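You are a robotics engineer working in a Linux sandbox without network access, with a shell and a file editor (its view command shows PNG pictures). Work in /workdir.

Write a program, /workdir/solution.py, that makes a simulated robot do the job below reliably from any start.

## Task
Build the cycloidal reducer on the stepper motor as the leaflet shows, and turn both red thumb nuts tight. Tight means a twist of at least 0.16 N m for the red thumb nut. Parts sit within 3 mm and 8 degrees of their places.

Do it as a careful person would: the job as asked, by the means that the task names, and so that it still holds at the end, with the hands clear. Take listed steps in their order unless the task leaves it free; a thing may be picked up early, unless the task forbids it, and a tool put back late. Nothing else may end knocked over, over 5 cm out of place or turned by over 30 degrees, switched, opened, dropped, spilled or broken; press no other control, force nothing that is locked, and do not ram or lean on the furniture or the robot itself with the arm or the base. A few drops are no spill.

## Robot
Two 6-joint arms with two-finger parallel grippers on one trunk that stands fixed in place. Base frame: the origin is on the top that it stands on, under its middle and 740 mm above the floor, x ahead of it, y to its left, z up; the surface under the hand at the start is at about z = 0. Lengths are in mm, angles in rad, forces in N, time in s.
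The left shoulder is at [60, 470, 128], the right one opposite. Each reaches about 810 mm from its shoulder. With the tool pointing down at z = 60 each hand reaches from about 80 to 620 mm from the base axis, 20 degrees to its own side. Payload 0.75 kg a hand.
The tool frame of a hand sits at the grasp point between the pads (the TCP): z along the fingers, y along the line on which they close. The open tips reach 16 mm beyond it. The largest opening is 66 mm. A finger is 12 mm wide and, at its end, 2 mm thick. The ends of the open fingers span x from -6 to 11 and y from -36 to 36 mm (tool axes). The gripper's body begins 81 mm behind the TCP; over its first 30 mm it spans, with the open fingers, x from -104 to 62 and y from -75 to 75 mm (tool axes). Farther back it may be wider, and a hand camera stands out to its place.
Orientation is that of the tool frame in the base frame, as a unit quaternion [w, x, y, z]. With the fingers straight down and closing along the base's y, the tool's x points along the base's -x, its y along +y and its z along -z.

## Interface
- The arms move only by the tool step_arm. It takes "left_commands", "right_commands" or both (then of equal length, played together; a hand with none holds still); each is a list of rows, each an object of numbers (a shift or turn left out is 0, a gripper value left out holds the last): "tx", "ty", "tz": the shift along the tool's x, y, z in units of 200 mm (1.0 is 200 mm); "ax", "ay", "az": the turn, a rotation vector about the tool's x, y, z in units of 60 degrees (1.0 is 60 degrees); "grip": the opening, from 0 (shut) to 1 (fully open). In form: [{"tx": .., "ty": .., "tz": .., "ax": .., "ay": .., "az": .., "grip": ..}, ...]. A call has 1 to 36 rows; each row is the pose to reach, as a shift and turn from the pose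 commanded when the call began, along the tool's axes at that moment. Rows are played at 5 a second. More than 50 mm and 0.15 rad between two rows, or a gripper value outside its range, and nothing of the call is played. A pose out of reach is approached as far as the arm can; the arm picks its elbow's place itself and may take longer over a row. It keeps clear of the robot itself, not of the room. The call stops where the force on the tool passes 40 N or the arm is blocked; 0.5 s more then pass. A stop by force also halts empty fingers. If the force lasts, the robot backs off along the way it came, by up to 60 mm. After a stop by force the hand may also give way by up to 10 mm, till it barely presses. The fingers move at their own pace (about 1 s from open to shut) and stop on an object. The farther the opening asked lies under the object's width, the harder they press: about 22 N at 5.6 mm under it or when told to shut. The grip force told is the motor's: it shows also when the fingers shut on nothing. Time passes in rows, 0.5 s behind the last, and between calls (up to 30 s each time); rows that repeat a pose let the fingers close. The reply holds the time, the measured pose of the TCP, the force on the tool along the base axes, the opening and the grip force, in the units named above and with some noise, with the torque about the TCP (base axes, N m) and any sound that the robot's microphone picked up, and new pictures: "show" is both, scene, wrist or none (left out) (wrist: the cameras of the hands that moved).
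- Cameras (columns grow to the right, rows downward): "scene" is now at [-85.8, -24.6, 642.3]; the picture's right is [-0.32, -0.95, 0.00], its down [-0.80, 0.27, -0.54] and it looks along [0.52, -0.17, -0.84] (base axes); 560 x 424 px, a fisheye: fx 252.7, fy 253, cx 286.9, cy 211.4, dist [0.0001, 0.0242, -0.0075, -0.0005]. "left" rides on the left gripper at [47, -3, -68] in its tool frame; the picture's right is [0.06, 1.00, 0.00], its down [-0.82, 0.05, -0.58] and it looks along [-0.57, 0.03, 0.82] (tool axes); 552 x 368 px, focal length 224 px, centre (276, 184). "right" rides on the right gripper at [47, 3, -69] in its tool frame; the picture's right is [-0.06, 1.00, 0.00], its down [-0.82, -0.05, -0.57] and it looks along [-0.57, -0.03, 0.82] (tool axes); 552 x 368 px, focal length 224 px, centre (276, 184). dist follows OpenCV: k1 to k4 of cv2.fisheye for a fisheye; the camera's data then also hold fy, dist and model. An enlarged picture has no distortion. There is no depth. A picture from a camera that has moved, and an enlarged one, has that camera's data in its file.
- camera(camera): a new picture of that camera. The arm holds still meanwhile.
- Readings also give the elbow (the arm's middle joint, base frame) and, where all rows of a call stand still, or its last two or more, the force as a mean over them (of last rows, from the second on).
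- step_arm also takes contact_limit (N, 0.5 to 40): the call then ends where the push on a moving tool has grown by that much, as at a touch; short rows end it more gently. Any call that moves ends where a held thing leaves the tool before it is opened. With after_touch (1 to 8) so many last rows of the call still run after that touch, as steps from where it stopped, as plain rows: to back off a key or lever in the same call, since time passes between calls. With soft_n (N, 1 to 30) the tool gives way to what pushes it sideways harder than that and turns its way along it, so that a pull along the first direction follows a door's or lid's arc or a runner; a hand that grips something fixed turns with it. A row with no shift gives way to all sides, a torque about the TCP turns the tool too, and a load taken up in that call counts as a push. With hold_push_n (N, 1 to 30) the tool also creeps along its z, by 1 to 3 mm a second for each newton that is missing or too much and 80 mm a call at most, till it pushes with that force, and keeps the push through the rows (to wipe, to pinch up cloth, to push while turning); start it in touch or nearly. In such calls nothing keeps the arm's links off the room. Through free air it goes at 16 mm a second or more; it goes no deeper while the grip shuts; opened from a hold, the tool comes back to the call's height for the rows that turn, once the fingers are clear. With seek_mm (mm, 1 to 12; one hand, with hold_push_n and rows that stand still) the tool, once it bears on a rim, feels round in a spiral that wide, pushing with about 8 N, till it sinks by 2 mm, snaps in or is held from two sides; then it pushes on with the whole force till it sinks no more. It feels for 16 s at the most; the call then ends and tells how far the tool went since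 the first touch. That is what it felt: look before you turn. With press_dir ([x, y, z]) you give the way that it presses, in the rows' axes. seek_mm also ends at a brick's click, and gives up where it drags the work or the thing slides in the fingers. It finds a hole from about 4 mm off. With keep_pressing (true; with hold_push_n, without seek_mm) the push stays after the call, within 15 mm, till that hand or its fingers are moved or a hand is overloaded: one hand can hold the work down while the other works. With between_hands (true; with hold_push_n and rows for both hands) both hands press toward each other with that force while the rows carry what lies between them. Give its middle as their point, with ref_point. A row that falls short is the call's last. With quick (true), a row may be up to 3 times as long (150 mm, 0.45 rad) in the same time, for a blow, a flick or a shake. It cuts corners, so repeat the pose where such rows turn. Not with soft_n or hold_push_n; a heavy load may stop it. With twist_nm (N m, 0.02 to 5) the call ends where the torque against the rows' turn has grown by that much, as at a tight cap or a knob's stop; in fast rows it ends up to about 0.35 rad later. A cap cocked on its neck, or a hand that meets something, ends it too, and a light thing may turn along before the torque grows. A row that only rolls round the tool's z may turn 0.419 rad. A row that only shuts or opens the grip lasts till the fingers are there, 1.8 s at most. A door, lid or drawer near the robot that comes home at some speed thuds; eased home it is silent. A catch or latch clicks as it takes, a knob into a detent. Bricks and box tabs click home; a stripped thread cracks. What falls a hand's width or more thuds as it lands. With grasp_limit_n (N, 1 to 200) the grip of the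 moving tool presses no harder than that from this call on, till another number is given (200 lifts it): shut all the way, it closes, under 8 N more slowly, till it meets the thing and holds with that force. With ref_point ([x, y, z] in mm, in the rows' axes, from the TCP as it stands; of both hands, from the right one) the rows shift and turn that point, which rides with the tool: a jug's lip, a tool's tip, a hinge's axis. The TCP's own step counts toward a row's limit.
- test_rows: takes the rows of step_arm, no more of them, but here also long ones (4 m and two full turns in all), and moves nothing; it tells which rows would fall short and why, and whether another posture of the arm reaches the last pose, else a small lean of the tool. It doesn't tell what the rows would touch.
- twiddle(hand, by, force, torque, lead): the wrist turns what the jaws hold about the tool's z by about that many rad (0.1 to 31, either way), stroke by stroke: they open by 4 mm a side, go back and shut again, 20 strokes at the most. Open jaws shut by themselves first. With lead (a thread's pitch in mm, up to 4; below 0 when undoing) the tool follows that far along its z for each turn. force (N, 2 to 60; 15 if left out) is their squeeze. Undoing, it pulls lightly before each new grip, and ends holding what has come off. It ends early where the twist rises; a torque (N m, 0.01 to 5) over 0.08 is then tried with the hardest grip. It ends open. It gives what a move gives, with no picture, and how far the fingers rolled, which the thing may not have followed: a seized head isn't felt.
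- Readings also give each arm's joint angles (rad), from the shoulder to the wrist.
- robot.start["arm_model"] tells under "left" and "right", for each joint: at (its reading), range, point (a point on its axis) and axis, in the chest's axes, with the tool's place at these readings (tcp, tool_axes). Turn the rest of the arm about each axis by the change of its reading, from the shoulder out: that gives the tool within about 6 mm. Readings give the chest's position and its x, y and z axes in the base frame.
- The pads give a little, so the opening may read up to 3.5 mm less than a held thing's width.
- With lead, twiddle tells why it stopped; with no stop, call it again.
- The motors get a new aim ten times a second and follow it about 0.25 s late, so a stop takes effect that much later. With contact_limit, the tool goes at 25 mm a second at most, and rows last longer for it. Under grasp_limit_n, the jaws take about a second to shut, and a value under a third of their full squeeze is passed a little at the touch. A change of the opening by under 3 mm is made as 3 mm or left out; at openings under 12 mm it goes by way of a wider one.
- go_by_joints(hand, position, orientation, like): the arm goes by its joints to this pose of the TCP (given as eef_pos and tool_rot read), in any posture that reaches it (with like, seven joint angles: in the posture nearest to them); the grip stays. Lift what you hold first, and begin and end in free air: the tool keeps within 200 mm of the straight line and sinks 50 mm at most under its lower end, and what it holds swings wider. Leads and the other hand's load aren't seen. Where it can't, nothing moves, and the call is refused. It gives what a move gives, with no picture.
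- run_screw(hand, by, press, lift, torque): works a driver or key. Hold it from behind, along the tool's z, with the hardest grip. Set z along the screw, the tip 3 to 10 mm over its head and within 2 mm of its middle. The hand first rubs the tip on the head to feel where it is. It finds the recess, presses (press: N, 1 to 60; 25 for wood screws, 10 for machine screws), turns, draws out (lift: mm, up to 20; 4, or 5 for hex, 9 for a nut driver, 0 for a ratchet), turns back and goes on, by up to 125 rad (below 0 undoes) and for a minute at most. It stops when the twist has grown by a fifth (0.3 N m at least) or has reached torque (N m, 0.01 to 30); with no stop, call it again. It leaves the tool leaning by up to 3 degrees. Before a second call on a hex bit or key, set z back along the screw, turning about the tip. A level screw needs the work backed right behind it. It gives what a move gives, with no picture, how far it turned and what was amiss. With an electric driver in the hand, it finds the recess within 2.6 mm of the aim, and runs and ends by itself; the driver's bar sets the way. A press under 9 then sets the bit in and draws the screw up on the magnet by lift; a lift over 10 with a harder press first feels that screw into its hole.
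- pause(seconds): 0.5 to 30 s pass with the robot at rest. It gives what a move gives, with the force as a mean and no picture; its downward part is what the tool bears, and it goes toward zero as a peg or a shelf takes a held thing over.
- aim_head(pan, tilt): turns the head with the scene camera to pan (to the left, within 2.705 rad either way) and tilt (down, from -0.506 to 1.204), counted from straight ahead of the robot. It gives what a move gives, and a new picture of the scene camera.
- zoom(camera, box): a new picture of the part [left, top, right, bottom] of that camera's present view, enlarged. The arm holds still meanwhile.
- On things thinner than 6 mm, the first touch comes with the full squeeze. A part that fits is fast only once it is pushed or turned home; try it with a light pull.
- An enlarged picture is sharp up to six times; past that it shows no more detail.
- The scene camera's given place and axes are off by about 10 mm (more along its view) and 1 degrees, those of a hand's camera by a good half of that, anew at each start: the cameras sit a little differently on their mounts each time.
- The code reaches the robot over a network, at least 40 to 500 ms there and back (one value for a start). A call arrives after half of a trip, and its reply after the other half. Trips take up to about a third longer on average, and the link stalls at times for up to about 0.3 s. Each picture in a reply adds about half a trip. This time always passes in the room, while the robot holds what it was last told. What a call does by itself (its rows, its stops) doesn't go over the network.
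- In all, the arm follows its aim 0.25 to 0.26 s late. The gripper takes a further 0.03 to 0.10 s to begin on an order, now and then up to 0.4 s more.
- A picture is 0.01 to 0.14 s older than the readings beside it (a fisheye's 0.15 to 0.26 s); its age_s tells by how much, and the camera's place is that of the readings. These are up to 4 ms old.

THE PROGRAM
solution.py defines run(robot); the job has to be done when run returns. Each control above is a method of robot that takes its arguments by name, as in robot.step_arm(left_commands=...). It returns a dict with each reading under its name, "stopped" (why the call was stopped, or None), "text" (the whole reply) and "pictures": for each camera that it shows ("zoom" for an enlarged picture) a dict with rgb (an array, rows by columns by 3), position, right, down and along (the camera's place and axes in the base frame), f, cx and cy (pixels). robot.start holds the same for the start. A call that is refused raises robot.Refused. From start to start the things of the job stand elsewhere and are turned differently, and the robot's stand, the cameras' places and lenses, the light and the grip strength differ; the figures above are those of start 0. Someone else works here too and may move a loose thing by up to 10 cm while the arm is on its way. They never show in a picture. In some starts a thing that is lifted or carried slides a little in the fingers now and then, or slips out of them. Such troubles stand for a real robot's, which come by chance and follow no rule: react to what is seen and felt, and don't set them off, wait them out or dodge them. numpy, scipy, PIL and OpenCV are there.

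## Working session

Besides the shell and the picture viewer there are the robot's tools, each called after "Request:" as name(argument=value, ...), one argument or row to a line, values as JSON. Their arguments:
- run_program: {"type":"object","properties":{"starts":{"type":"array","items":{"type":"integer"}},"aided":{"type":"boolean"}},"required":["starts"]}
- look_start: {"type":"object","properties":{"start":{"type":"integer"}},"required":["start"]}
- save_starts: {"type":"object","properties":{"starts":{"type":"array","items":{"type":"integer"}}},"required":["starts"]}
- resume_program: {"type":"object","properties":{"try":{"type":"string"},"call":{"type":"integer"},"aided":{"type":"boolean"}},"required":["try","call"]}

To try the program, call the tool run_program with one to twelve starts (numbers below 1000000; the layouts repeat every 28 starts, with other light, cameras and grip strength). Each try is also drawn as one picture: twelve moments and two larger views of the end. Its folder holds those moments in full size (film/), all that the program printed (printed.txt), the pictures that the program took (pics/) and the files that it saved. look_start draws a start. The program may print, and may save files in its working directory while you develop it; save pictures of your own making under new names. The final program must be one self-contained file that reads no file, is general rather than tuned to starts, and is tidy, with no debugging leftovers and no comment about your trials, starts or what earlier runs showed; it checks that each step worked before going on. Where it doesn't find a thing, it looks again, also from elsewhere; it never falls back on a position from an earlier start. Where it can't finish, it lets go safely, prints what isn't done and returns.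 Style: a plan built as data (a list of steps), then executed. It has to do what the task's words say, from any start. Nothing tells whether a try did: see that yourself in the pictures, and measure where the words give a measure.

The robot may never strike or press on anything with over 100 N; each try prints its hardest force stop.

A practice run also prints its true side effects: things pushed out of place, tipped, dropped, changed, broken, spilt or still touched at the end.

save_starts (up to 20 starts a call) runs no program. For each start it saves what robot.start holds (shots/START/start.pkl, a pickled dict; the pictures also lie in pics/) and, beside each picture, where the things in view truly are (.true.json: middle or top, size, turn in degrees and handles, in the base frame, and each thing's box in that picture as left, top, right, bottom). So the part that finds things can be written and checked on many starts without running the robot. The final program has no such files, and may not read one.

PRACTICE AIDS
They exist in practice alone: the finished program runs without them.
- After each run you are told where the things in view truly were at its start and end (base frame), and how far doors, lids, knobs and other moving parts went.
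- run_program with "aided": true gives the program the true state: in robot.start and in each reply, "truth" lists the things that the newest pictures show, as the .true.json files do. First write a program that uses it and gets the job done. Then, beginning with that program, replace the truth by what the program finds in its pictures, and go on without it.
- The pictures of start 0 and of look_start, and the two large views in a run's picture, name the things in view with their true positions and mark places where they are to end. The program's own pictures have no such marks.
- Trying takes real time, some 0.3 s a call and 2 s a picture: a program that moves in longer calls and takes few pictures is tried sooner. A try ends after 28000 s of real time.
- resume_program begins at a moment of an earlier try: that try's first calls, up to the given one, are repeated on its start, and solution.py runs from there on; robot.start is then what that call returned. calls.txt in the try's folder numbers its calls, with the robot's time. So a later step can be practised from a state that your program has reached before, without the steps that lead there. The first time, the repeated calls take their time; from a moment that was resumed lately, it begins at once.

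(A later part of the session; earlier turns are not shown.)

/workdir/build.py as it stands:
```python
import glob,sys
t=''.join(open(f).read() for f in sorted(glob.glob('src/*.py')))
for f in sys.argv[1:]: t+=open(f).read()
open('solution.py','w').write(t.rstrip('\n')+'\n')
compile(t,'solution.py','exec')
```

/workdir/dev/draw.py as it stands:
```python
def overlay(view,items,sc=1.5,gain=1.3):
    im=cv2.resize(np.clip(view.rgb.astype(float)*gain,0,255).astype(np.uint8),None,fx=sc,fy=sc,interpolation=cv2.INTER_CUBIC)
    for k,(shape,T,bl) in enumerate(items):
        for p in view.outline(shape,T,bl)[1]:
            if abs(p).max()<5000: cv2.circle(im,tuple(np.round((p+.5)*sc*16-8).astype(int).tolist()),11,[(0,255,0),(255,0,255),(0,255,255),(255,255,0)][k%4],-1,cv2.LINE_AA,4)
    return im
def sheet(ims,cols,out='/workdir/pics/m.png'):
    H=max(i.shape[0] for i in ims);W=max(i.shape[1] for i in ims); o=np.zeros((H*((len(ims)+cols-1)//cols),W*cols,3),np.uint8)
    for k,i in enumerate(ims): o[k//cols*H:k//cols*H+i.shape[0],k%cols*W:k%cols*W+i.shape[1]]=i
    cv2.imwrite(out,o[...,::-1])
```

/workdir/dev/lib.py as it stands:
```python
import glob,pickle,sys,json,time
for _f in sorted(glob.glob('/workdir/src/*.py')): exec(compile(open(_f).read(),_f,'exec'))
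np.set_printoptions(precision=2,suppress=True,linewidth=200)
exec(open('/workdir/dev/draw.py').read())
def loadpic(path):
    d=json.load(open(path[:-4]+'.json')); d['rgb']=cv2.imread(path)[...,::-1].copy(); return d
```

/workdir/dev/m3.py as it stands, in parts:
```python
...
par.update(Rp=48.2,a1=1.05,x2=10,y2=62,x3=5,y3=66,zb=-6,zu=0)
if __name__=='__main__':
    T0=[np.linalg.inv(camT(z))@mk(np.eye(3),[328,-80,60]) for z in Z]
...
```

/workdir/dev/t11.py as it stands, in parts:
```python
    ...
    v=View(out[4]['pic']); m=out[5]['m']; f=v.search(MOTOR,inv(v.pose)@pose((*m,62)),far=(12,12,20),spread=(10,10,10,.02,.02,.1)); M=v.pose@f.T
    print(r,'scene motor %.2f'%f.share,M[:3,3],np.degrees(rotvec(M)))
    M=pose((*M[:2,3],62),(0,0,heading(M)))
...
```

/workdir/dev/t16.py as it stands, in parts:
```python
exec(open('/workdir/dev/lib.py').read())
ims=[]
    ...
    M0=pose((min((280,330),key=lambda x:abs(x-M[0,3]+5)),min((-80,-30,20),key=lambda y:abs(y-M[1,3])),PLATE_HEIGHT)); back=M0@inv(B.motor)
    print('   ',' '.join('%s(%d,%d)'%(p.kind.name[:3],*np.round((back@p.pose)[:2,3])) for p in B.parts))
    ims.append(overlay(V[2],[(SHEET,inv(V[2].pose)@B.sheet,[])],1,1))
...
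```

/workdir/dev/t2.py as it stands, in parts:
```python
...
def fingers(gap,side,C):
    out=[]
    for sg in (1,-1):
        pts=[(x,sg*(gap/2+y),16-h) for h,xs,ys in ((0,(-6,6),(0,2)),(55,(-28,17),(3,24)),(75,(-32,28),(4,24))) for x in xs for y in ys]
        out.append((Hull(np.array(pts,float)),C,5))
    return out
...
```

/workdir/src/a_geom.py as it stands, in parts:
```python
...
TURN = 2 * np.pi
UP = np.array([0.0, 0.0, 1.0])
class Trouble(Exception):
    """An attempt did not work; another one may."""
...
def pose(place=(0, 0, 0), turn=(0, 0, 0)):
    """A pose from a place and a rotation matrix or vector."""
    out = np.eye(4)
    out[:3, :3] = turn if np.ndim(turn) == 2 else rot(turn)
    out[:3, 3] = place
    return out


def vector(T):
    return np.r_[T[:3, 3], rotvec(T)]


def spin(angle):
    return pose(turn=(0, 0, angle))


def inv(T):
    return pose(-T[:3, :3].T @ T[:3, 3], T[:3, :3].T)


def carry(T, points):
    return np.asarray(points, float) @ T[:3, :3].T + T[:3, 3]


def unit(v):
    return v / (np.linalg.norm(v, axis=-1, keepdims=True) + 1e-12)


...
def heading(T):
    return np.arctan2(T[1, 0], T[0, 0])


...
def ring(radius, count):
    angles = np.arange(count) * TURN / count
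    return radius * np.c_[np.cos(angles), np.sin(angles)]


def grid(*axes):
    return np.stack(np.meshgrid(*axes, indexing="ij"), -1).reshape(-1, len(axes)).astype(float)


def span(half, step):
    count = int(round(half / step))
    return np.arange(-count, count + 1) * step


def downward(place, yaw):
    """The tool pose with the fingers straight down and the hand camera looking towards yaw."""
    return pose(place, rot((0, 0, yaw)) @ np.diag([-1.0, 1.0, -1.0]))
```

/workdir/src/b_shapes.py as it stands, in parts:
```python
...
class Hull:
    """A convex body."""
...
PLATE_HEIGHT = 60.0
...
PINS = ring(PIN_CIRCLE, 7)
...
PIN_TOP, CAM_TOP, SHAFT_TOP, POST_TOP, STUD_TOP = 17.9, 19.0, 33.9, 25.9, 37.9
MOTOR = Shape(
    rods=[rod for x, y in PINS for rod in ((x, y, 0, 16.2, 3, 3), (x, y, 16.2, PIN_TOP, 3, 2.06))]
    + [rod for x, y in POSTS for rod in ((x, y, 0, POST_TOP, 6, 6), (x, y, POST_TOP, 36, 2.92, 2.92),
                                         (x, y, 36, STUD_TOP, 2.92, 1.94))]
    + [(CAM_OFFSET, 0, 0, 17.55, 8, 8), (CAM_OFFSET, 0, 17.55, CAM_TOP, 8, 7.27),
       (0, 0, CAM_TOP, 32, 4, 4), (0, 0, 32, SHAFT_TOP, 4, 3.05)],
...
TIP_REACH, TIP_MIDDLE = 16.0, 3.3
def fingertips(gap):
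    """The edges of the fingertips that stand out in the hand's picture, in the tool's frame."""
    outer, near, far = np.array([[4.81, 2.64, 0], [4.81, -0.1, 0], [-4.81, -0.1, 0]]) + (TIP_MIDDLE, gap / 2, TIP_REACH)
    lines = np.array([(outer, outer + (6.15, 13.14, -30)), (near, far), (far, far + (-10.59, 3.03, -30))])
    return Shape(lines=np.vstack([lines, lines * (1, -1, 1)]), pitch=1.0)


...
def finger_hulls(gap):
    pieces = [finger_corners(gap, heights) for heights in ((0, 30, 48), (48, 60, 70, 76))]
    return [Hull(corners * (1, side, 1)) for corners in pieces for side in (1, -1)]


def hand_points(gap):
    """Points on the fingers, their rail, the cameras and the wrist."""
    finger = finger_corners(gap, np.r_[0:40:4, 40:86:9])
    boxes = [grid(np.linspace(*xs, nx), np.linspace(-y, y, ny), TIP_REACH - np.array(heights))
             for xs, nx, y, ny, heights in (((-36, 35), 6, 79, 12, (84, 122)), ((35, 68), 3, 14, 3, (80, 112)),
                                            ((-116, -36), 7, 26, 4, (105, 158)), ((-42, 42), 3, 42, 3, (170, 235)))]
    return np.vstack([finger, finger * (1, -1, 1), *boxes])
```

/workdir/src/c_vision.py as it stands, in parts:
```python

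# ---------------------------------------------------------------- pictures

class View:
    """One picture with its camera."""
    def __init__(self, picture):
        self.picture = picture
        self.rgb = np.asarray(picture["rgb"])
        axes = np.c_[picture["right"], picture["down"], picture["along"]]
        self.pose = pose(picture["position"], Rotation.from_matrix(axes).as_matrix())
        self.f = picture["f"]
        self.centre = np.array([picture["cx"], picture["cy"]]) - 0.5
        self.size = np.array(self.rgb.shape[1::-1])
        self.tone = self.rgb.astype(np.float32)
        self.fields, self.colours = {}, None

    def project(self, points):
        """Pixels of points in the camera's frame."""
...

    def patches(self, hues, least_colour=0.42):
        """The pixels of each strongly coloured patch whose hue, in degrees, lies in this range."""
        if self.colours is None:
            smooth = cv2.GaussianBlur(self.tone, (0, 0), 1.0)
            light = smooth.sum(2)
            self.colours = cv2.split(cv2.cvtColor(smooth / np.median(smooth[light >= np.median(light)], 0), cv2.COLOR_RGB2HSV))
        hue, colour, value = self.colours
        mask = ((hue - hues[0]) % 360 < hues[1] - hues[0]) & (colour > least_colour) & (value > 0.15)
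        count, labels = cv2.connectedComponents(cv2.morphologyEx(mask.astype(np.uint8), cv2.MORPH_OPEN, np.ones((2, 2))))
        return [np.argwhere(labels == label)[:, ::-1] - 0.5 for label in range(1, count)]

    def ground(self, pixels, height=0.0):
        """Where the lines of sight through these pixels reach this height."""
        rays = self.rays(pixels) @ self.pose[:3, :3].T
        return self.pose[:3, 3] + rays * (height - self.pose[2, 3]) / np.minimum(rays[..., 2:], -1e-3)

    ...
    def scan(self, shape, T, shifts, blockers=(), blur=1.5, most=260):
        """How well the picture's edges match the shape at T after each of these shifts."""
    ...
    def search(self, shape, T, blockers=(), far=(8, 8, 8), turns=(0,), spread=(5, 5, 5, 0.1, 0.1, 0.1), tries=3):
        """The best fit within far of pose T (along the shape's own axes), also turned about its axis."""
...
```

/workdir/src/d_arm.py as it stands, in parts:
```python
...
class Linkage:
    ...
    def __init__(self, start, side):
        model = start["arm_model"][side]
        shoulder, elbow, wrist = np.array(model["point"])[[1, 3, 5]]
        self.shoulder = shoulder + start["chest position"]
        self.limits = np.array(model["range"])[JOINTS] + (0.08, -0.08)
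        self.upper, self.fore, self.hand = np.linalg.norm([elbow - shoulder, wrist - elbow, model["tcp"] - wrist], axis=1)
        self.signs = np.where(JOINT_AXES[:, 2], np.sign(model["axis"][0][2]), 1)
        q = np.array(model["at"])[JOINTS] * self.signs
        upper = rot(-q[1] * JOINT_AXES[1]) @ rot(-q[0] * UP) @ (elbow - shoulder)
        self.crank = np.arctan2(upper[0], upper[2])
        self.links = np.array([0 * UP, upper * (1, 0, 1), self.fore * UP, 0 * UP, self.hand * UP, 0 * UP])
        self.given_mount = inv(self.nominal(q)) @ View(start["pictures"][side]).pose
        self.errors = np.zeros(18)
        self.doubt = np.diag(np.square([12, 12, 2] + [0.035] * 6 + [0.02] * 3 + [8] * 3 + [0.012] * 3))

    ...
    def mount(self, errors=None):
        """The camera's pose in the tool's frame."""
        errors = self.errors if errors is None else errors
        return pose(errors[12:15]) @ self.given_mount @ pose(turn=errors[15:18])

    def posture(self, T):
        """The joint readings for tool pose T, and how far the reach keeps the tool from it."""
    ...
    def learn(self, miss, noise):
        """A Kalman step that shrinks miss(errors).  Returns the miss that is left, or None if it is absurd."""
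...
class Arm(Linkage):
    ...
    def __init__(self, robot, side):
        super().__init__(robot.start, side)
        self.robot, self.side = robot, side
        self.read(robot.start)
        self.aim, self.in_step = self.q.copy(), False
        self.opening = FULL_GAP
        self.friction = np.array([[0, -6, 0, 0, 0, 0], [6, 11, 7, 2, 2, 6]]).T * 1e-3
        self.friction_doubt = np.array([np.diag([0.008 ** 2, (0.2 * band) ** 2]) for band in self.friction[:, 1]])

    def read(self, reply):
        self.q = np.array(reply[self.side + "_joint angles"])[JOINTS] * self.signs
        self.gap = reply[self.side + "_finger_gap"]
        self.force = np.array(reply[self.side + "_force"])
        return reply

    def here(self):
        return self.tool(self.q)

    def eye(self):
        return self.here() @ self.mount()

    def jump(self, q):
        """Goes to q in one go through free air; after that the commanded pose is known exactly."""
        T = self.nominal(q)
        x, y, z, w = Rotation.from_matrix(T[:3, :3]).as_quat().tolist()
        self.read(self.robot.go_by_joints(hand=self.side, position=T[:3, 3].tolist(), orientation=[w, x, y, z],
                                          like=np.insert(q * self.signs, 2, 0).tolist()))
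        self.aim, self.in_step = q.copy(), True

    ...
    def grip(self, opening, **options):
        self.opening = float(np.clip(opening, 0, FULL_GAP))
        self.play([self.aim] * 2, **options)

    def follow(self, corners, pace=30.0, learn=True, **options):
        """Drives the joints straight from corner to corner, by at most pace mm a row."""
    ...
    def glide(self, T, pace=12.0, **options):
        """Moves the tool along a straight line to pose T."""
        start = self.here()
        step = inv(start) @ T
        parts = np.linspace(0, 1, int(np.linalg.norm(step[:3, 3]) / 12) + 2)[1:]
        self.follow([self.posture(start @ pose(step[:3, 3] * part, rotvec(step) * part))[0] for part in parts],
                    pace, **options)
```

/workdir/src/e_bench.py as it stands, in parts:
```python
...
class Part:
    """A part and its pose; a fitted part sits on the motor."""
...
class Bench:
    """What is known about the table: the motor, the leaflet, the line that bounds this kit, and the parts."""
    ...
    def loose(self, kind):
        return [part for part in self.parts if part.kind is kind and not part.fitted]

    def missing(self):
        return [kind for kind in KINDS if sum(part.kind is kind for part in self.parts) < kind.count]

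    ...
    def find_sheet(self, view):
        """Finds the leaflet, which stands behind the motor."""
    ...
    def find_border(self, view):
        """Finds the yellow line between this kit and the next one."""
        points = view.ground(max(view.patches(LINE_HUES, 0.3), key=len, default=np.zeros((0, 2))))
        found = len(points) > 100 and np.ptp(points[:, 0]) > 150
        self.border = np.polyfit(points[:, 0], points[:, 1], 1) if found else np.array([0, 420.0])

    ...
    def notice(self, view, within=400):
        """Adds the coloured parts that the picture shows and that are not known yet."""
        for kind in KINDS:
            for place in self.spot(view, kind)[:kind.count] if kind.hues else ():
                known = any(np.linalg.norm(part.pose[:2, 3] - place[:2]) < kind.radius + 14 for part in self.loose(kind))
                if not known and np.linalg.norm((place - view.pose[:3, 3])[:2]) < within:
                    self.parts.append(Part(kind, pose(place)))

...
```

```bash
cd /workdir; python3 - <<'E'
s=open('src/d_arm.py').read()
s=s.replace("self.doubt = np.diag(np.square([12, 12, 2] + [0.035] * 6 + [0.02] * 3 + [8] * 3 + [0.012] * 3))","self.doubt = np.diag(np.square([12, 12, 2] + [0.035] * 6 + [0.008] * 3 + [8] * 3 + [0.012] * 3))")
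s=s.replace("np.array([[0, -6, 0, 0, 0, 0], [6, 11, 7, 2, 2, 6]])","np.array([[0, -5, -8, 0, 0, 0], [5, 9, 7, 2, 2, 5]])")
open('src/d_arm.py','w').write(s)
s=open('src/c_vision.py').read()
s=s.replace('''        self.pose = pose(picture["position"], Rotation.from_matrix(axes).as_matrix())
''','''        self.given = self.pose = pose(picture["position"], Rotation.from_matrix(axes).as_matrix())
''')
s=s.replace('''    def patches(self''','''    def box(self, points, aspect=1.0):
        """A box, at most sixfold enlarged, round these points of the world."""
        pixels = self.project(carry(inv(self.pose), points)) + 0.5
        half = max(np.ptp(pixels[:, 0]) / aspect, np.ptp(pixels[:, 1]), self.size[1] / 6) / 2 * np.array([aspect, 1])
        middle = (pixels.min(0) + pixels.max(0)) / 2
        return np.round(np.r_[np.maximum(middle - half, 0), np.minimum(middle + half, self.size)]).astype(int).tolist()

    def patches(self''')
open('src/c_vision.py','w').write(s)
E
cat > src/f_hand.py <<'E'


# ---------------------------------------------------------------- hands

FIT_FLOOR = np.diag(np.square([0.5, 0.5, 0.5, 0.003, 0.003, 0.003]))
PICK_SLACK, RELEASE_SLACK = 14.0, 8.0       # how much wider than a part the fingers open


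def raised(T, height):
    return pose((0, 0, height)) @ T


def clasp(kind, T, yaw, lean=0.0):
    """The tool pose that takes a part which stands at pose T."""
    return downward(carry(T, (0, 0, kind.hold)), yaw) @ pose(turn=(0, -lean, 0)) @ pose((-TIP_MIDDLE, 0, -TIP_REACH))


class Hand(Arm):
    """An arm that looks, finds its way over the bench, and handles parts."""

    def __init__(self, robot, side, bench):
        super().__init__(robot, side)
        self.bench = bench
        self.rest = downward(self.shoulder * (0, 0.87, 0) + (290, 0, 270), 0)
        self.part, self.grasp = None, None          # what it holds, and that part's pose in the tool's frame

    # -- finding the way

    def reaches(self, T):
        return self.posture(T)[1] < 0.1

    def body(self):
        if self.part is None:
            return hand_points(max(self.opening, self.gap))
        return np.vstack([hand_points(self.part.kind.width), carry(self.grasp, self.part.kind.points)])

    def way_room(self, corners):
        """The least room that the hand has on a way through these postures, against what it has at both ends."""
        body, least = self.body(), np.inf
        for a, b in zip(corners, corners[1:]):
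            count = int(abs(b - a) @ (500, 500, 400, 200, 200, 100) / 14) + 2
            for q in np.linspace(a, b, count)[1:]:
                points = carry(self.tool(q), body)
                least = min(least, self.bench.room(points, self.part), points[:, 2].min())
        return least

    def travel(self, T):
        """Goes to pose T, or as near as the arm reaches, by the lowest way that is clear."""
        start, goal = self.here(), self.posture(T)[0]
        wanted = min(14, self.way_room([self.q, self.q]) - 1, self.way_room([goal, goal]) - 1)
        ways = [[goal]]
        for height in (130, 150, 170, 195, 230):
            up, over = (self.posture(raised(P, max(0, height - P[2, 3])))[0] for P in (start, T))
            hub = self.posture(downward((*self.bench.motor[:2, 3] * (0.7, 1), height + 20), heading(T) + np.pi))[0]
            ways += [[up, over, goal], [up, hub, over, goal]]
        for way in ways:
            if self.way_room([self.q] + way) >= wanted:
                break
        else:
            raise Trouble("the %s hand finds no clear way" % self.side)
        if not self.in_step:
            self.jump(self.q)
        self.follow(way, pace=22.0 if self.part else 35.0)

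    def park(self):
        if np.linalg.norm(self.here()[:3, 3] - self.rest[:3, 3]) > 40:
            self.travel(self.rest)

    def settle(self, T, point, within=0.45):
        """Brings this point of the tool's frame to where it is at pose T; returns the sideways miss."""
        for _ in range(5):
            miss = carry(self.here(), point) - carry(T, point)
            if np.hypot(*miss[:2]) < within and abs(miss[2]) < 1.8:
                break
            self.glide(T)
        return np.hypot(*(carry(self.here(), point) - carry(T, point))[:2])

    # -- looking

    def look(self):
        view = View(self.robot.camera(camera=self.side)["pictures"][self.side])
        view.pose = self.eye()
        return view

    def closer(self, view, kind, T, margin=4):
        """An enlarged picture of a part at pose T; view is the hand's present picture."""
        rim = ring(kind.radius + margin, 8)
        box = view.box(carry(T, np.vstack([np.c_[rim, np.full(8, z)] for z in (0, kind.height)])), 1.5)
        if min(box[2] - box[0], box[3] - box[1]) < 40 or box[3] - box[1] > 0.7 * view.size[1]:
            return view
        zoom = View(self.robot.zoom(camera=self.side, box=box)["pictures"]["zoom"])
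        zoom.pose = view.pose @ inv(view.given) @ zoom.given
        return zoom

    def measure(self, view, shape, T, subject=None, **search):
        """The fit of a shape near pose T, behind everything but the subject itself."""
        camera, tool = inv(view.pose), self.here()
        if self.part:
            self.part.pose = tool @ self.grasp
        blockers = [(hull, camera @ tool, 1.0) for hull in finger_hulls(self.part.kind.width if self.part else self.gap)]
        blockers += [(part.kind.shape, camera @ part.pose, 1.0) for part in self.bench.parts
                     if part is not subject and np.linalg.norm(part.pose[:3, 3] - T[:3, 3]) < 110]
        if shape is not MOTOR:
            blockers.append((MOTOR, camera @ self.bench.motor, 0.5))
        return view.search(shape, camera @ T, blockers, **search)

    def sight_fingers(self):
        """Learns from the fingertips how the camera sits on the hand."""
        fit = self.look().search(fingertips(self.gap), inv(self.mount()), far=(22, 22, 26),
                                 spread=(9, 9, 9, 0.012, 0.012, 0.012), tries=6)
        note('fingers', self, fit)
        if fit.share < 0.8 or self.learn(lambda errors: vector(inv(fit.T) @ inv(self.mount(errors))),
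                                         4 * fit.covariance + FIT_FLOOR / 4) is None:
            raise Trouble("the %s hand cannot see its fingertips" % self.side)

    def sight_motor(self, view, far=6.0):
        """Learns from the motor where the hand truly is, and returns the motor's pose as seen from there."""
        motor = self.bench.motor
        fit = self.measure(view, MOTOR, motor, far=(far, far, 0.7 * far), tries=3 if far < 20 else 5,
                           spread=(far, far, far, far / 400, far / 400, far / 400))
        note('motor', self, fit, view, MOTOR, motor)
        if fit.share < 0.5 or fit.hits < 40 or self.learn(
                lambda errors: vector(inv(fit.T) @ inv(self.tool(self.q, errors) @ self.mount(errors)) @ motor),
                6 * fit.covariance + FIT_FLOOR) is None:
            raise Trouble("the %s hand cannot make out the motor" % self.side)
        view.pose = self.eye()
        return view.pose @ fit.T

    def sight_part(self, part, view, far=12.0):
        """Measures a part that stands on the table."""
        kind = part.kind
        turns = np.arange(0, kind.period, 0.1) if kind.period else (0,)
        for zoomed in (False, True):
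            view = self.closer(view, kind, part.pose) if zoomed else view
            fit = self.measure(view, kind.shape, part.pose, part, far=(2, 2, 2) if zoomed else (far, far, 3),
                               turns=(0,) if zoomed else turns, spread=(5, 5, 2, 0.005, 0.005, 0.1))
            note('part', self, fit, view, kind.shape, part.pose)
            if fit.share < 0.5:
                raise Trouble("the %s is not where it was" % kind.name)
            seen = view.pose @ fit.T
            middle = view.ground(view.project(carry(fit.T, kind.middle)), kind.height / 2)
            part.pose = pose(middle * (1, 1, 0), (0, 0, heading(seen)))

    def sight_load(self, view):
        """Measures how the part lies in the fingers."""
        kind = self.part.kind
        if abs(self.gap - kind.width + 1.5) > 4:
            raise Trouble("the %s is not in the %s hand" % (kind.name, self.side))
        held = self.here() @ self.grasp
        view = self.closer(view, kind, held)
        fit = self.measure(view, kind.shape, held, self.part, far=(4, 4, 4), spread=(2, 2, 2, 0.02, 0.02, 0.03))
        note('load', self, fit, view, kind.shape, held)
        if fit.share < 0.5:
            raise Trouble("the %s has shifted in the %s hand" % (kind.name, self.side))
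        self.grasp = inv(self.here()) @ view.pose @ fit.T

    # -- handling

    def pick(self, part, yaw, lean):
        kind = part.kind
        self.opening = kind.width + PICK_SLACK
        above = kind.height - kind.hold
        self.travel(raised(clasp(kind, part.pose, yaw, lean), above + 28))
        self.sight_part(part, self.look())
        T = clasp(kind, part.pose, yaw, lean)
        tips = (TIP_MIDDLE, 0, TIP_REACH)
        self.settle(raised(T, above + 5), tips, 1.0)
        self.sight_part(part, self.look(), 4.0)
        T = clasp(kind, part.pose, yaw, lean)
        self.glide(T)
        self.settle(T, tips, 1.5)
        self.grip(0)
        self.part, self.grasp = part, inv(self.here()) @ part.pose
        self.grasp[1, 3] -= carry(self.grasp, (0, 0, kind.hold))[1]
        note('grasp', self)
        self.glide(raised(T, 25))
        self.sight_load(self.look())

    def release(self):
        """Opens the fingers and lifts them off the part."""
        part, kind = self.part, self.part.kind
        part.pose = self.here() @ self.grasp
        self.part = None
        self.grip(kind.width + RELEASE_SLACK)
        self.glide(raised(self.here(), kind.height - kind.hold + 16), learn=False)

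    def foot(self, frame):
        """Where the held part's foot is in this frame."""
        return (inv(frame) @ self.here() @ self.grasp)[:3, 3]

    def seat(self, goal, gates):
        """Lowers the held part to its pose on the motor, through the heights at which it meets a guide."""
        def aim(height):
            return motor @ raised(goal, height - goal[2, 3]) @ inv(self.grasp)

        motor = self.bench.motor
        self.travel(aim(gates[0] + 14))
        view = self.look()
        motor = self.sight_motor(view)
        self.sight_load(view)
        for gate in gates:
            for attempt in range(4):
                self.settle(aim(gate + 4), self.grasp[:3, 3])
                if gate == gates[0] or attempt:
                    motor = self.sight_motor(self.look(), 3.0)
                    self.settle(aim(gate + 4), self.grasp[:3, 3])
                note('gate', self, self.foot(motor) - (*goal[:2, 3], gate))
                self.glide(aim(gate - 4), learn=False)
                note('down', self, self.foot(motor) - (*goal[:2, 3], gate))
                if self.foot(motor)[2] > gate - 2.5:
                    self.glide(aim(gate - 7), learn=False)
                    note('more', self, self.foot(motor) - (*goal[:2, 3], gate))
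                if self.foot(motor)[2] < gate - 2.5:
                    break
            else:
                raise Trouble("the %s does not go on" % self.part.kind.name)
        self.glide(aim(goal[2, 3] + 0.5), learn=False)
        note('seat', self, self.foot(motor) - goal[:3, 3])
E
cat > dev/head.py <<'E'

import pickle, time
np.set_printoptions(precision=2,suppress=True,linewidth=200)
LOG=[]; SPY=[None]; FITS=[]; _out=open('log.txt','w')
def say(*a):
    print('[%d]'%SPY[0].n,*a,file=_out,flush=True)
def note(tag,hand=None,*a):
    if a and isinstance(a[0],Fit):
        f=a[0]; s='%.2f %d'%(f.share,f.hits)
        if len(a)>1:
            view,shape,T=a[1:4]; d=vector(inv(T)@view.pose@f.T); s+=' f%d d %s %s sd %s'%(view.f,d[:3],np.degrees(d[3:]),np.sqrt(np.diag(f.covariance))[:3])
            FITS.append(dict(n=SPY[0].n,tag=tag,side=hand.side,pic=view.picture,pose=view.pose,T=f.T,prior=T,shape=[k for k,v in globals().items() if v is shape][0],tool=hand.here(),gap=hand.gap,q=hand.q,blockers=[(b if isinstance(b,Hull) else [k for k,v in globals().items() if v is b][0],B,m) and (b.planes if isinstance(b,Hull) else [k for k,v in globals().items() if v is b][0],B,m) for b,B,m in getattr(view,'blockers',[])]))
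            if tag=='load': g=inv(hand.here())@view.pose@f.T; s+=' in-hand %s axis %s'%(g[:3,3],np.degrees(g[:2,2]))
        say(hand.side[0],tag,s)
    elif hand is not None: say(hand.side[0],tag,*a,'F',hand.force,'gap',hand.gap)
    else: say(tag,*a)
_search=View.search
def _s(self,shape,T,blockers=(),**k):
    self.blockers=blockers; return _search(self,shape,T,blockers,**k)
View.search=_s
class Spy:
    def __init__(s,robot):
        s._r=robot; s.start=robot.start; s.Refused=robot.Refused; s.n=0; LOG.append(('start',{},robot.start)); SPY[0]=s
    def __getattr__(s,name):
        def call(**kw):
            r=getattr(s._r,name)(**kw); s.n+=1; LOG.append((name,kw,{k:v for k,v in r.items() if k!='pictures'}))
            for p in r.get('pictures',{}).values(): p['call']=s.n
            if r.get('stopped'): say('%s STOPPED: %s'%(name,r['stopped']))
            extra=[l for l in r.get('text','').split('\n') if l and not l.startswith(('t:','left','right','chest','head'))]
            if extra and name not in('camera','zoom','aim_head'): say(name,'TEXT',' | '.join(extra)[:400])
            return r
        return call
def save():
    pickle.dump((FITS,LOG),open('log.pkl','wb'))
E
cat > src/g_job.py <<'E'


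# ---------------------------------------------------------------- the job

class Job:
    """Carries out the steps of the plan with both hands."""

    def __init__(self, robot):
        self.robot, self.bench = robot, Bench()
        self.hands = [Hand(robot, side, self.bench) for side in ("left", "right")]

    def take_turn(self, hand):
        """Clears the way for one hand."""
        for other in self.hands:
            if other is not hand:
                other.park()

    def tile(self, view, centre, half):
        """An enlarged picture from the head of a square of the table; view is the head's present picture."""
        box = view.box(grid(span(half, 2 * half) + half * np.array([-1, 1]), half * np.array([-1, 1]), [0]) + centre)
        tile = View(self.robot.zoom(camera="scene", box=box)["pictures"]["zoom"])
        tile.pose = view.pose @ inv(view.given) @ tile.given
        return tile

    def find_motor(self, view):
        """Finds the motor from the head, and corrects the head camera's pose by it."""
        camera, guess = inv(view.pose), pose((300, 0, PLATE_HEIGHT))
        shifts = grid(span(130, 3), span(180, 3), [0])
        guess = pose(shifts[view.scan(MOTOR, camera @ guess, shifts @ camera[:3, :3].T, blur=1.0).argmax()]) @ guess
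        tile = self.tile(view, guess[:3, 3] * (1, 1, 0), 130)
        fit = tile.search(MOTOR, inv(tile.pose) @ guess, far=(12, 12, 25), turns=span(0.2, 0.1),
                          spread=(10, 10, 10, 0.02, 0.02, 0.1))
        note('scene motor %.2f' % fit.share)
        if fit.share < 0.6:
            raise Trouble("the motor is not in sight")
        seen = tile.pose @ fit.T
        self.bench.motor = pose((*seen[:2, 3], PLATE_HEIGHT), (0, 0, heading(seen)))
        self.head_error = self.bench.motor @ inv(seen)
        view.pose = self.head_error @ view.given

    def get_bearings(self):
        """Finds the fixed things, lists the parts, and lets each hand learn its errors."""
        for hand in self.hands:
            hand.jump(hand.posture(hand.rest)[0])
        view = View(self.robot.aim_head(pan=0.0, tilt=1.05)["pictures"]["scene"])
        self.find_motor(view)
        self.bench.find_sheet(self.tile(view, (480, 0, 0), 330))
        self.survey(view)
        for hand in self.hands:
            self.calibrate(hand)

    def survey(self, view):
        """Lists the loose parts anew from the head."""
        bench = self.bench
        tiles = [self.tile(view, (260, y, 0), 230) for y in (170, -190)]
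        if bench.border is None:
            bench.find_border(tiles[0])
        bench.parts = [part for part in bench.parts if part.fitted]
        for tile in tiles:
            bench.notice(tile, 900)
        if COVERS in bench.missing():
            share, T = max(map(bench.find_cover, tiles), key=lambda found: found[0])
            if share > 0.6:
                bench.parts.append(Part(COVERS, pose(T[:3, 3] * (1, 1, 0), (0, 0, heading(T)))))
        note('parts', None, ' '.join('%s(%d,%d)' % (p.kind.name[:3], *p.pose[:2, 3]) for p in bench.parts))

    def calibrate(self, hand):
        self.take_turn(hand)
        hand.sight_fingers()
        motor = self.bench.motor[:3, 3] * (1, 1, 0)
        outward = unit(motor - hand.shoulder * (1, 1, 0))
        bearing = np.arctan2(outward[1], outward[0])
        for turn, height, back, far in ((0, 215, 0, 35.0), (1.4, 185, 30, 14.0), (-1.4, 185, 30, 10.0), (0, 160, 0, 8.0)):
            hand.travel(downward(motor - back * outward + height * UP, bearing + turn))
            view = hand.look()
            hand.sight_motor(view, far)
            self.bench.notice(view, 200)

    def pick_merit(self, hand, part, yaw, lean):
        """How good a way to take the part this is; None if it is impossible."""
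        kind = part.kind
        T = clasp(kind, part.pose, yaw, lean)
        if not (hand.reaches(T) and hand.reaches(raised(T, 45))):
            return None
        room = self.bench.room(carry(T, hand_points(kind.width + PICK_SLACK)), part)
        sight = np.linspace(carry(part.pose, (0, 0, kind.height)), carry(raised(T, 20), hand.mount()[:3, 3]), 8)
        if room < 2:
            return None
        return min(room, 12) + min(self.bench.room(sight, part), 10) / 2 - 25 * abs(lean) - abs(hand.posture(T)[0][5])

    def stance(self, hand, part, grasp, goal, period):
        """The best of the poses like goal in which the hand can leave the part, with its merit."""
        kind, best = part.kind, (None, None)
        body = hand_points(kind.width + RELEASE_SLACK)
        for turn in np.arange(0, TURN - 0.01, period or TURN / 24):
            T = goal @ spin(turn) @ inv(grasp)
            if not (hand.reaches(pose(6 * unit((T[:3, 3] - hand.shoulder) * (1, 1, 0))) @ raised(T, 50)) and hand.reaches(T)):
                continue
            room = self.bench.room(carry(T, body[body[:, 2] < TIP_REACH - 2]), part)
            aside = np.linalg.norm((carry(T, hand.mount()[:3, 3]) - self.bench.motor[:3, 3])[:2])
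            merit = min(room, 6) - aside / 15 - max(0, abs(hand.posture(T)[0][5]) - 2.2) * 8
            if room > 1.5 and (best[0] is None or merit > best[0]):
                best = (merit, goal @ spin(turn))
        return best

    def choose(self, kind, goal):
        """The best part, hand and grip for bringing a part straight to its pose on the motor."""
        options = []
        for hand in self.hands:
            for part in self.bench.loose(kind):
                seating = None
                for yaw in np.arange(24) * TURN / 24:
                    merit = self.pick_merit(hand, part, yaw, 0.0)
                    if merit is None:
                        continue
                    if kind.period or seating is None:
                        seating = self.stance(hand, part, inv(clasp(kind, part.pose, yaw)) @ part.pose, goal, kind.period)
                    if seating[0] is not None:
                        options.append((merit + seating[0] + abs(part.pose[1, 3]) / 60, hand, part, yaw))
        return max(options, key=lambda option: option[0], default=None)

    def fit(self, kind, goal, gates):
        motor = self.bench.motor
        choice = self.choose(kind, motor @ goal)
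        if choice is None:
            raise Trouble("no way")
        _, hand, part, yaw = choice
        note('choice', hand, kind.name, part.pose[:2, 3], yaw)
        self.take_turn(hand)
        hand.pick(part, yaw, 0.0)
        goal = inv(motor) @ self.stance(hand, part, hand.grasp, motor @ goal, kind.period)[1]
        hand.seat(goal, gates)
        hand.release()
        part.pose, part.fitted = motor @ goal, True
        view = hand.look()
        seen = hand.sight_motor(view)
        fit = hand.measure(view, kind.shape, seen @ goal, part, far=(3, 3, 5), spread=(2, 2, 3, 0.02, 0.02, 0.05))
        note('check', hand, fit, view, kind.shape, seen @ goal)
E
sed -i 's/box = view.box(grid(span(half, 2 \* half) + half \* np.array(\[-1, 1\]), half \* np.array(\[-1, 1\]), \[0\]) + centre)/box = view.box(centre + grid((-half, half), (-half, half), [0]))/' src/g_job.py
cat > dev/x5.py <<'E'
def run(robot):
    robot=Spy(robot); job=Job(robot)
    try:
        job.get_bearings()
        for pin in PINS[[0,1,3]]:
            job.fit(ROLLERS,pose((*pin,0)),[PIN_TOP])
    except Exception:
        import traceback; print(traceback.format_exc()[-900:])
    save()
E
python3 build.py dev/head.py dev/x5.py; grep -n "def box" -A8 src/c_vision.py; python3 - <<'E'
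import pickle
out,LOG=pickle.load(open('/workdir/runs/010_start0/log.pkl','rb')); print([o['box'] for o in out[1:5]],[o['pic']['f'] for o in out[1:5]], out[5]['pic']['along'])
E
```

```text
34:    def box(self, points, aspect=1.0):
35-        """A box, at most sixfold enlarged, round these points of the world."""
36-        pixels = self.project(carry(inv(self.pose), points)) + 0.5
37-        half = max(np.ptp(pixels[:, 0]) / aspect, np.ptp(pixels[:, 1]), self.size[1] / 6) / 2 * np.array([aspect, 1])
38-        middle = (pixels.min(0) + pixels.max(0)) / 2
39-        return np.round(np.r_[np.maximum(middle - half, 0), np.minimum(middle + half, self.size)]).astype(int).tolist()
40-
41-    def patches(self, hues, least_colour=0.42):
42-        """The pixels of each strongly coloured patch whose hue, in degrees, lies in this range."""
[[144, 133, 311, 299], [268, 134, 432, 298], [171, 43, 400, 273], [249, 157, 343, 251]] [731.8, 738.6, 484.3, 1464.5] [ 0.5611  0.033  -0.8271]
```

Request:
run_program(
  starts=[9],
)

```text
start 9: the program ran to its end; ended at 184 s after 138 calls; force stops 0; side effects: none; picture: runs/012_start9/film.png
truly, at the start (base frame, mm): roller middle [315.0, 164.0, 8.0], turned 89.0 degrees; roller middle [392.0, 150.0, 8.0], turned 25.0 degrees; roller middle [323.0, 280.0, 8.0], turned -32.0 degrees; roller middle [398.0, -7.0, 8.0], turned -94.0 degrees; lobed disc middle [181.0, -66.0, 10.0], turned 9.0 degrees; output flange middle [80.0, -216.0, 24.0], turned 2.0 degrees; cover middle [369.0, -215.0, 8.0], turned 49.0 degrees; red thumb nut middle [297.0, -326.0, 7.0], turned -19.0 degrees; red thumb nut middle [173.0, 2.0, 7.0], turned 78.0 degrees; leaflet middle [566.0, 53.0, 133.0], turned -89.0 degrees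; brass thumb nut middle [265.0, 375.0, 7.0], turned 90.0 degrees; brass thumb nut middle [205.0, 375.0, 7.0], turned 90.0 degrees; toothed rack middle [270.0, 476.0, 16.0], turned 86.0 degrees; cover plate middle [355.0, 475.0, 9.0], turned -2.0 degrees; toothed rack middle [194.0, 475.0, 16.0], turned -87.0 degrees
truly, at the end (base frame, mm): roller middle [195.0, 88.0, 8.0], turned -169.0 degrees; roller middle [174.0, 149.0, 8.0], turned 34.0 degrees; roller middle [304.0, 50.0, 68.0], turned -158.0 degrees; roller middle [392.0, 150.0, 8.0], turned 25.0 degrees; roller middle [318.0, 20.0, 68.0], turned -10.0 degrees; roller middle [246.0, 37.0, 68.0], turned 91.0 degrees; roller middle [398.0, -7.0, 8.0], turned -94.0 degrees; lobed disc middle [181.0, -66.0, 10.0], turned 9.0 degrees; output flange middle [80.0, -216.0, 24.0], turned 2.0 degrees; cover middle [369.0, -215.0, 8.0], turned 49.0 degrees; red thumb nut middle [297.0, -326.0, 7.0], turned -19.0 degrees; red thumb nut middle [173.0, 2.0, 7.0], turned 78.0 degrees; brass thumb nut middle [265.0, 375.0, 7.0], turned 90.0 degrees; toothed rack middle [270.0, 476.0, 16.0], turned 86.0 degrees; brass thumb nut middle [205.0, 375.0, 7.0], turned 90.0 degrees; cover plate middle [355.0, 475.0, 9.0], turned -2.0 degrees
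```

```bash
cd /workdir; cat runs/012_start9/log.txt | cut -c1-210; cat > dev/show.py <<'E'
exec(open('/workdir/dev/lib.py').read())
def load(run):
    F,LOG=pickle.load(open(glob.glob('/workdir/runs/%03d_*/log.pkl'%int(run))[0] if str(run).isdigit() else '/workdir/runs/%s/log.pkl'%run,'rb'))
    for f in F:
        f['view']=View(f['pic']); f['view'].pose=f['pose']; bl=[]
        for b,B,m in f['blockers']:
            if not isinstance(b,str): h=Hull.__new__(Hull); h.planes=b; b=h
            else: b=globals()[b]
            bl.append((b,B,m))
        f['bl']=bl; f['S']=globals()[f['shape']]
    return F,LOG
if __name__=='__main__' and len(sys.argv)>2 and sys.argv[0].endswith('show.py'):
    F,LOG=load(sys.argv[1]); ims=[]
    for a in sys.argv[2:]:
        for f in F:
            if str(f['n'])==a.rstrip('r'):
                im=overlay(f['view'],[] if a.endswith('r') else [(f['S'],f['T'],f['bl'])],1,1.5); cv2.putText(im,'%d %s'%(f['n'],f['tag']),(4,16),0,.55,(255,255,0),1); ims.append(im)
    sheet(ims,3 if len(ims)>4 else 2)
E
```

```text
[4] scene motor 0.83
[7] parts rol(323,284) rol(391,154) rol(397,-2) rol(315,168) rol(174,154) rol(195,93) red(174,7) rol(176,-145) lob(177,-60) out(77,-208) red(295,-321) cov(365,-208)
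[8] l fingers 1.00 152
[10] l motor 0.82 565 f223 d [ 3.97  0.55 -0.13] [ 1.59 -0.66 -1.01] sd [0.04 0.05 0.16]
[12] l motor 0.79 533 f223 d [ 0.41 -0.51  0.25] [ 0.1   0.02 -0.15] sd [0.04 0.04 0.13]
[15] l motor 0.82 532 f223 d [ 0.25 -0.26  1.02] [-0.2  -0.03  0.12] sd [0.03 0.05 0.14]
[17] l motor 0.80 508 f223 d [ 0.44 -0.22  0.8 ] [-0.05 -0.11 -0.01] sd [0.03 0.04 0.11]
[19] r fingers 0.99 150
[21] r motor 0.82 569 f223 d [  5.47 -15.8   -0.66] [-2.2  -0.69 -0.95] sd [0.05 0.05 0.18]
[23] r motor 0.85 529 f223 d [-0.9   1.44  0.83] [ 0.33  0.06 -0.1 ] sd [0.04 0.05 0.15]
[26] r motor 0.84 576 f223 d [-0.64  0.44  0.21] [0.17 0.13 0.11] sd [0.05 0.04 0.14]
[28] r motor 0.84 575 f223 d [-1.23  0.29 -0.48] [-0.07  0.08  0.03] sd [0.03 0.04 0.11]
[28] l choice roller [323.77 284.95] 5.759586531581287 F [ 5.  -3.1  4.4] gap 66.1
[31] l part 0.90 206 f223 d [-2.76  0.35  0.07] [-0.07  0.01  7.3 ] sd [0.44 0.22 1.34]
[32] l part 0.79 182 f1341 d [ 0.83 -0.38 -2.38] [-0.13  0.26 -0.01] sd [0.03 0.02 0.09]
[34] l part 0.91 210 f223 d [ 0.9  -0.23 -3.51] [0.   0.27 0.  ] sd [0.13 0.07 0.29]
[35] l part 0.90 208 f1265 d [ 1.05 -0.56 -2.58] [0.31 0.28 0.02] sd [0.03 0.02 0.06]
[37] l grasp F [-0.2  0.4  2.8] gap 11.9
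[40] l load 0.87 118 f1111 d [ 1.22 -0.59 -2.06] [ 0.47  0.24 -0.  ] sd [0.04 0.02 0.06] in-hand [ 0.71  0.29 23.55] axis [-0.3  -0.33]
[42] l motor 0.88 434 f223 d [-0.37  0.14  0.41] [ 0.07 -0.12 -0.05] sd [0.02 0.02 0.05]
[43] l load 0.83 112 f1142 d [ 0.07 -0.06 -0.44] [ 0.31  0.5  -0.  ] sd [0.04 0.02 0.05] in-hand [ 0.62  0.29 23.99] axis [-0.89 -0.27]
[49] l motor 0.87 413 f223 d [-0.15  0.22 -0.24] [ 0.13 -0.08  0.03] sd [0.02 0.02 0.04]
[50] l gate [-0.35 -0.13  3.55] F [ 0.6 -0.9 -2.3] gap 11.9
[51] l down [-0.75 -1.22 -1.81] F [ 2.  -5.   9.1] gap 11.9
[52] l more [-0.65 -1.4  -1.65] F [ 1.7 -4.9 13.3] gap 11.9
[58] l motor 0.92 420 f223 d [-0.67  0.13  0.3 ] [ 0.1  -0.03 -0.08] sd [0.02 0.02 0.04]
[63] l gate [ 0.63 -0.33  3.66] F [ 5.4 -8.3  0.1] gap 11.9
[64] l down [-0.47 -1.55 -1.62] F [ 1.  -1.6  3.8] gap 11.9
[65] l more [-0.36 -1.74 -1.62] F [ 4.  -6.  11.4] gap 11.9
[71] l motor 0.85 405 f223 d [ 0.58  0.39 -0.41] [ 0.08 -0.01  0.09] sd [0.02 0.02 0.04]
[76] l gate [0.75 1.08 3.31] F [ 3.4 -5.1 -0.1] gap 11.9
[77] l down [ 0.03 -0.67 -3.51] F [ 1.7 -2.4  3. ] gap 11.9
[78] l seat [-0.27 -0.2   1.28] F [ 2.  -2.8  4.9] gap 11.9
[81] l motor 0.88 417 f223 d [-0.17  0.16 -0.33] [ 0.07  0.04 -0.02] sd [0.02 0.02 0.04]
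[81] l check 0.89 148 f223 d [-0.43 -0.64 -0.78] [-1.24  0.86  0.  ] sd [0.33 0.2  0.46]
[81] l choice roller [315.14 168.65] 5.235987755982989 F [ 1.4 -0.2 -4.7] gap 20.9
[83] l part 0.91 210 f223 d [-0.44  0.1   0.92] [-0.09  0.07 -8.42] sd [0.35 0.38 1.38]
[84] l part 0.87 199 f1341 d [ 0.54 -0.54 -2.25] [0.11 0.23 0.02] sd [0.03 0.03 0.09]
[86] l part 0.94 216 f223 d [-0.19  0.16 -1.05] [ 0.09  0.01 -8.99] sd [0.37 0.28 0.91]
[87] l part 0.86 198 f1246 d [ 0.88 -0.54 -1.97] [ 0.06  0.23 -0.05] sd [0.03 0.02 0.06]
[89] l grasp F [-2.1  1.5  1.8] gap 11.6
[92] l load 0.85 117 f1082 d [ 1.   -0.63 -2.36] [ 0.4   0.42 -0.  ] sd [0.04 0.03 0.06] in-hand [ 0.03  0.22 22.46] axis [-0.11 -0.13]
[95] l motor 0.92 301 f223 d [-0.42 -0.19  0.65] [ 0.01  0.06 -0.02] sd [0.03 0.03 0.08]
[96] l load 0.83 115 f1111 d [ 0.11  0.04 -0.14] [0.08 0.21 0.  ] sd [0.03 0.03 0.05] in-hand [-0.03  0.33 22.6 ] axis [-0.32 -0.05]
[98] l motor 0.86 258 f223 d [-0.38 -0.11 -0.62] [ 0.12  0.02 -0.08] sd [0.03 0.03 0.07]
[98] l gate [-0.41 -0.03  4.27] F [ 1.1 -1.9  2.2] gap 11.6
[99] l down [ 0.09  0.39 -3.36] F [ 0.7 -1.1  3. ] gap 11.3
[100] l seat [ 0.25  0.07 -0.16] F [ 1.8 -1.4  3.6] gap 11.3
[103] l motor 0.87 250 f223 d [ 0.19 -0.09  0.3 ] [-0.01 -0.01 -0.02] sd [0.03 0.03 0.07]
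[103] l check 0.80 123 f223 d [ 0.39 -0.42 -1.37] [-0.45 -0.27 -0.  ] sd [0.31 0.31 0.5 ]
[103] r choice roller [ 176.97 -145.79] 1.3089969389957472 F [4.3 0.7 3.8] gap 66.1
[106] r part 0.97 223 f223 d [ 2.58 -1.6   1.15] [-0.03 -0.13 -7.86] sd [0.17 0.61 1.44]
[107] r part 0.81 188 f1341 d [ 0.24  1.11 -2.37] [-0.41  0.14 -3.09] sd [0.05 0.21 0.52]
[112] r part 0.94 218 f223 d [ 0.17  2.31 -3.64] [-0.14 -0.09  2.12] sd [0.05 0.22 0.42]
[113] r part 0.84 193 f1341 d [ 0.16  0.79 -1.69] [ 0.18 -0.18  0.01] sd [0.01 0.04 0.08]
[115] r grasp F [1.  3.  5.4] gap 11.6
[118] r load 0.83 113 f1285 d [ 0.19  1.3  -1.71] [-0.23  0.19 -0.  ] sd [0.03 0.04 0.07] in-hand [ 2.04 -0.04 23.01] axis [-0.1  -0.19]
[120] r motor 0.92 357 f223 d [-0.09 -0.28 -0.4 ] [ 0.13  0.12 -0.04] sd [0.03 0.03 0.1 ]
[121] r load 0.80 108 f1326 d [ 0.08  0.11 -0.6 ] [-0.28 -0.36  0.  ] sd [0.03 0.04 0.07] in-hand [ 1.92 -0.11 23.61] axis [-0.33  0.21]
[127] r motor 0.94 324 f223 d [-0.05 -0.27 -0.39] [-0.01  0.02 -0.04] sd [0.03 0.03 0.08]
[132] r gate [ 0.23 -0.99  2.25] F [ 7.1 16.7  1.8] gap 11.3
[133] r down [ 0.92  0.27 -1.35] F [2.5 4.2 6.2] gap 11.3
[134] r more [-1.21  0.75 -4.72] F [1.8 2.6 3.2] gap 11.3
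[135] r seat [-0.51  0.89  2.82] F [0.1 2.6 3.2] gap 11.3
[138] r motor 0.96 341 f223 d [ 0.06 -0.04  0.26] [ 0.07  0.02 -0.07] sd [0.03 0.03 0.08]
[138] r check 0.94 146 f223 d [ 0.54  0.76 -1.94] [0.13 0.17 0.  ] sd [0.11 0.38 0.52]
```

```bash
cd /workdir; python3 dev/show.py 12 35r 35 40r 40 49 81
```

```text
(no output)
```

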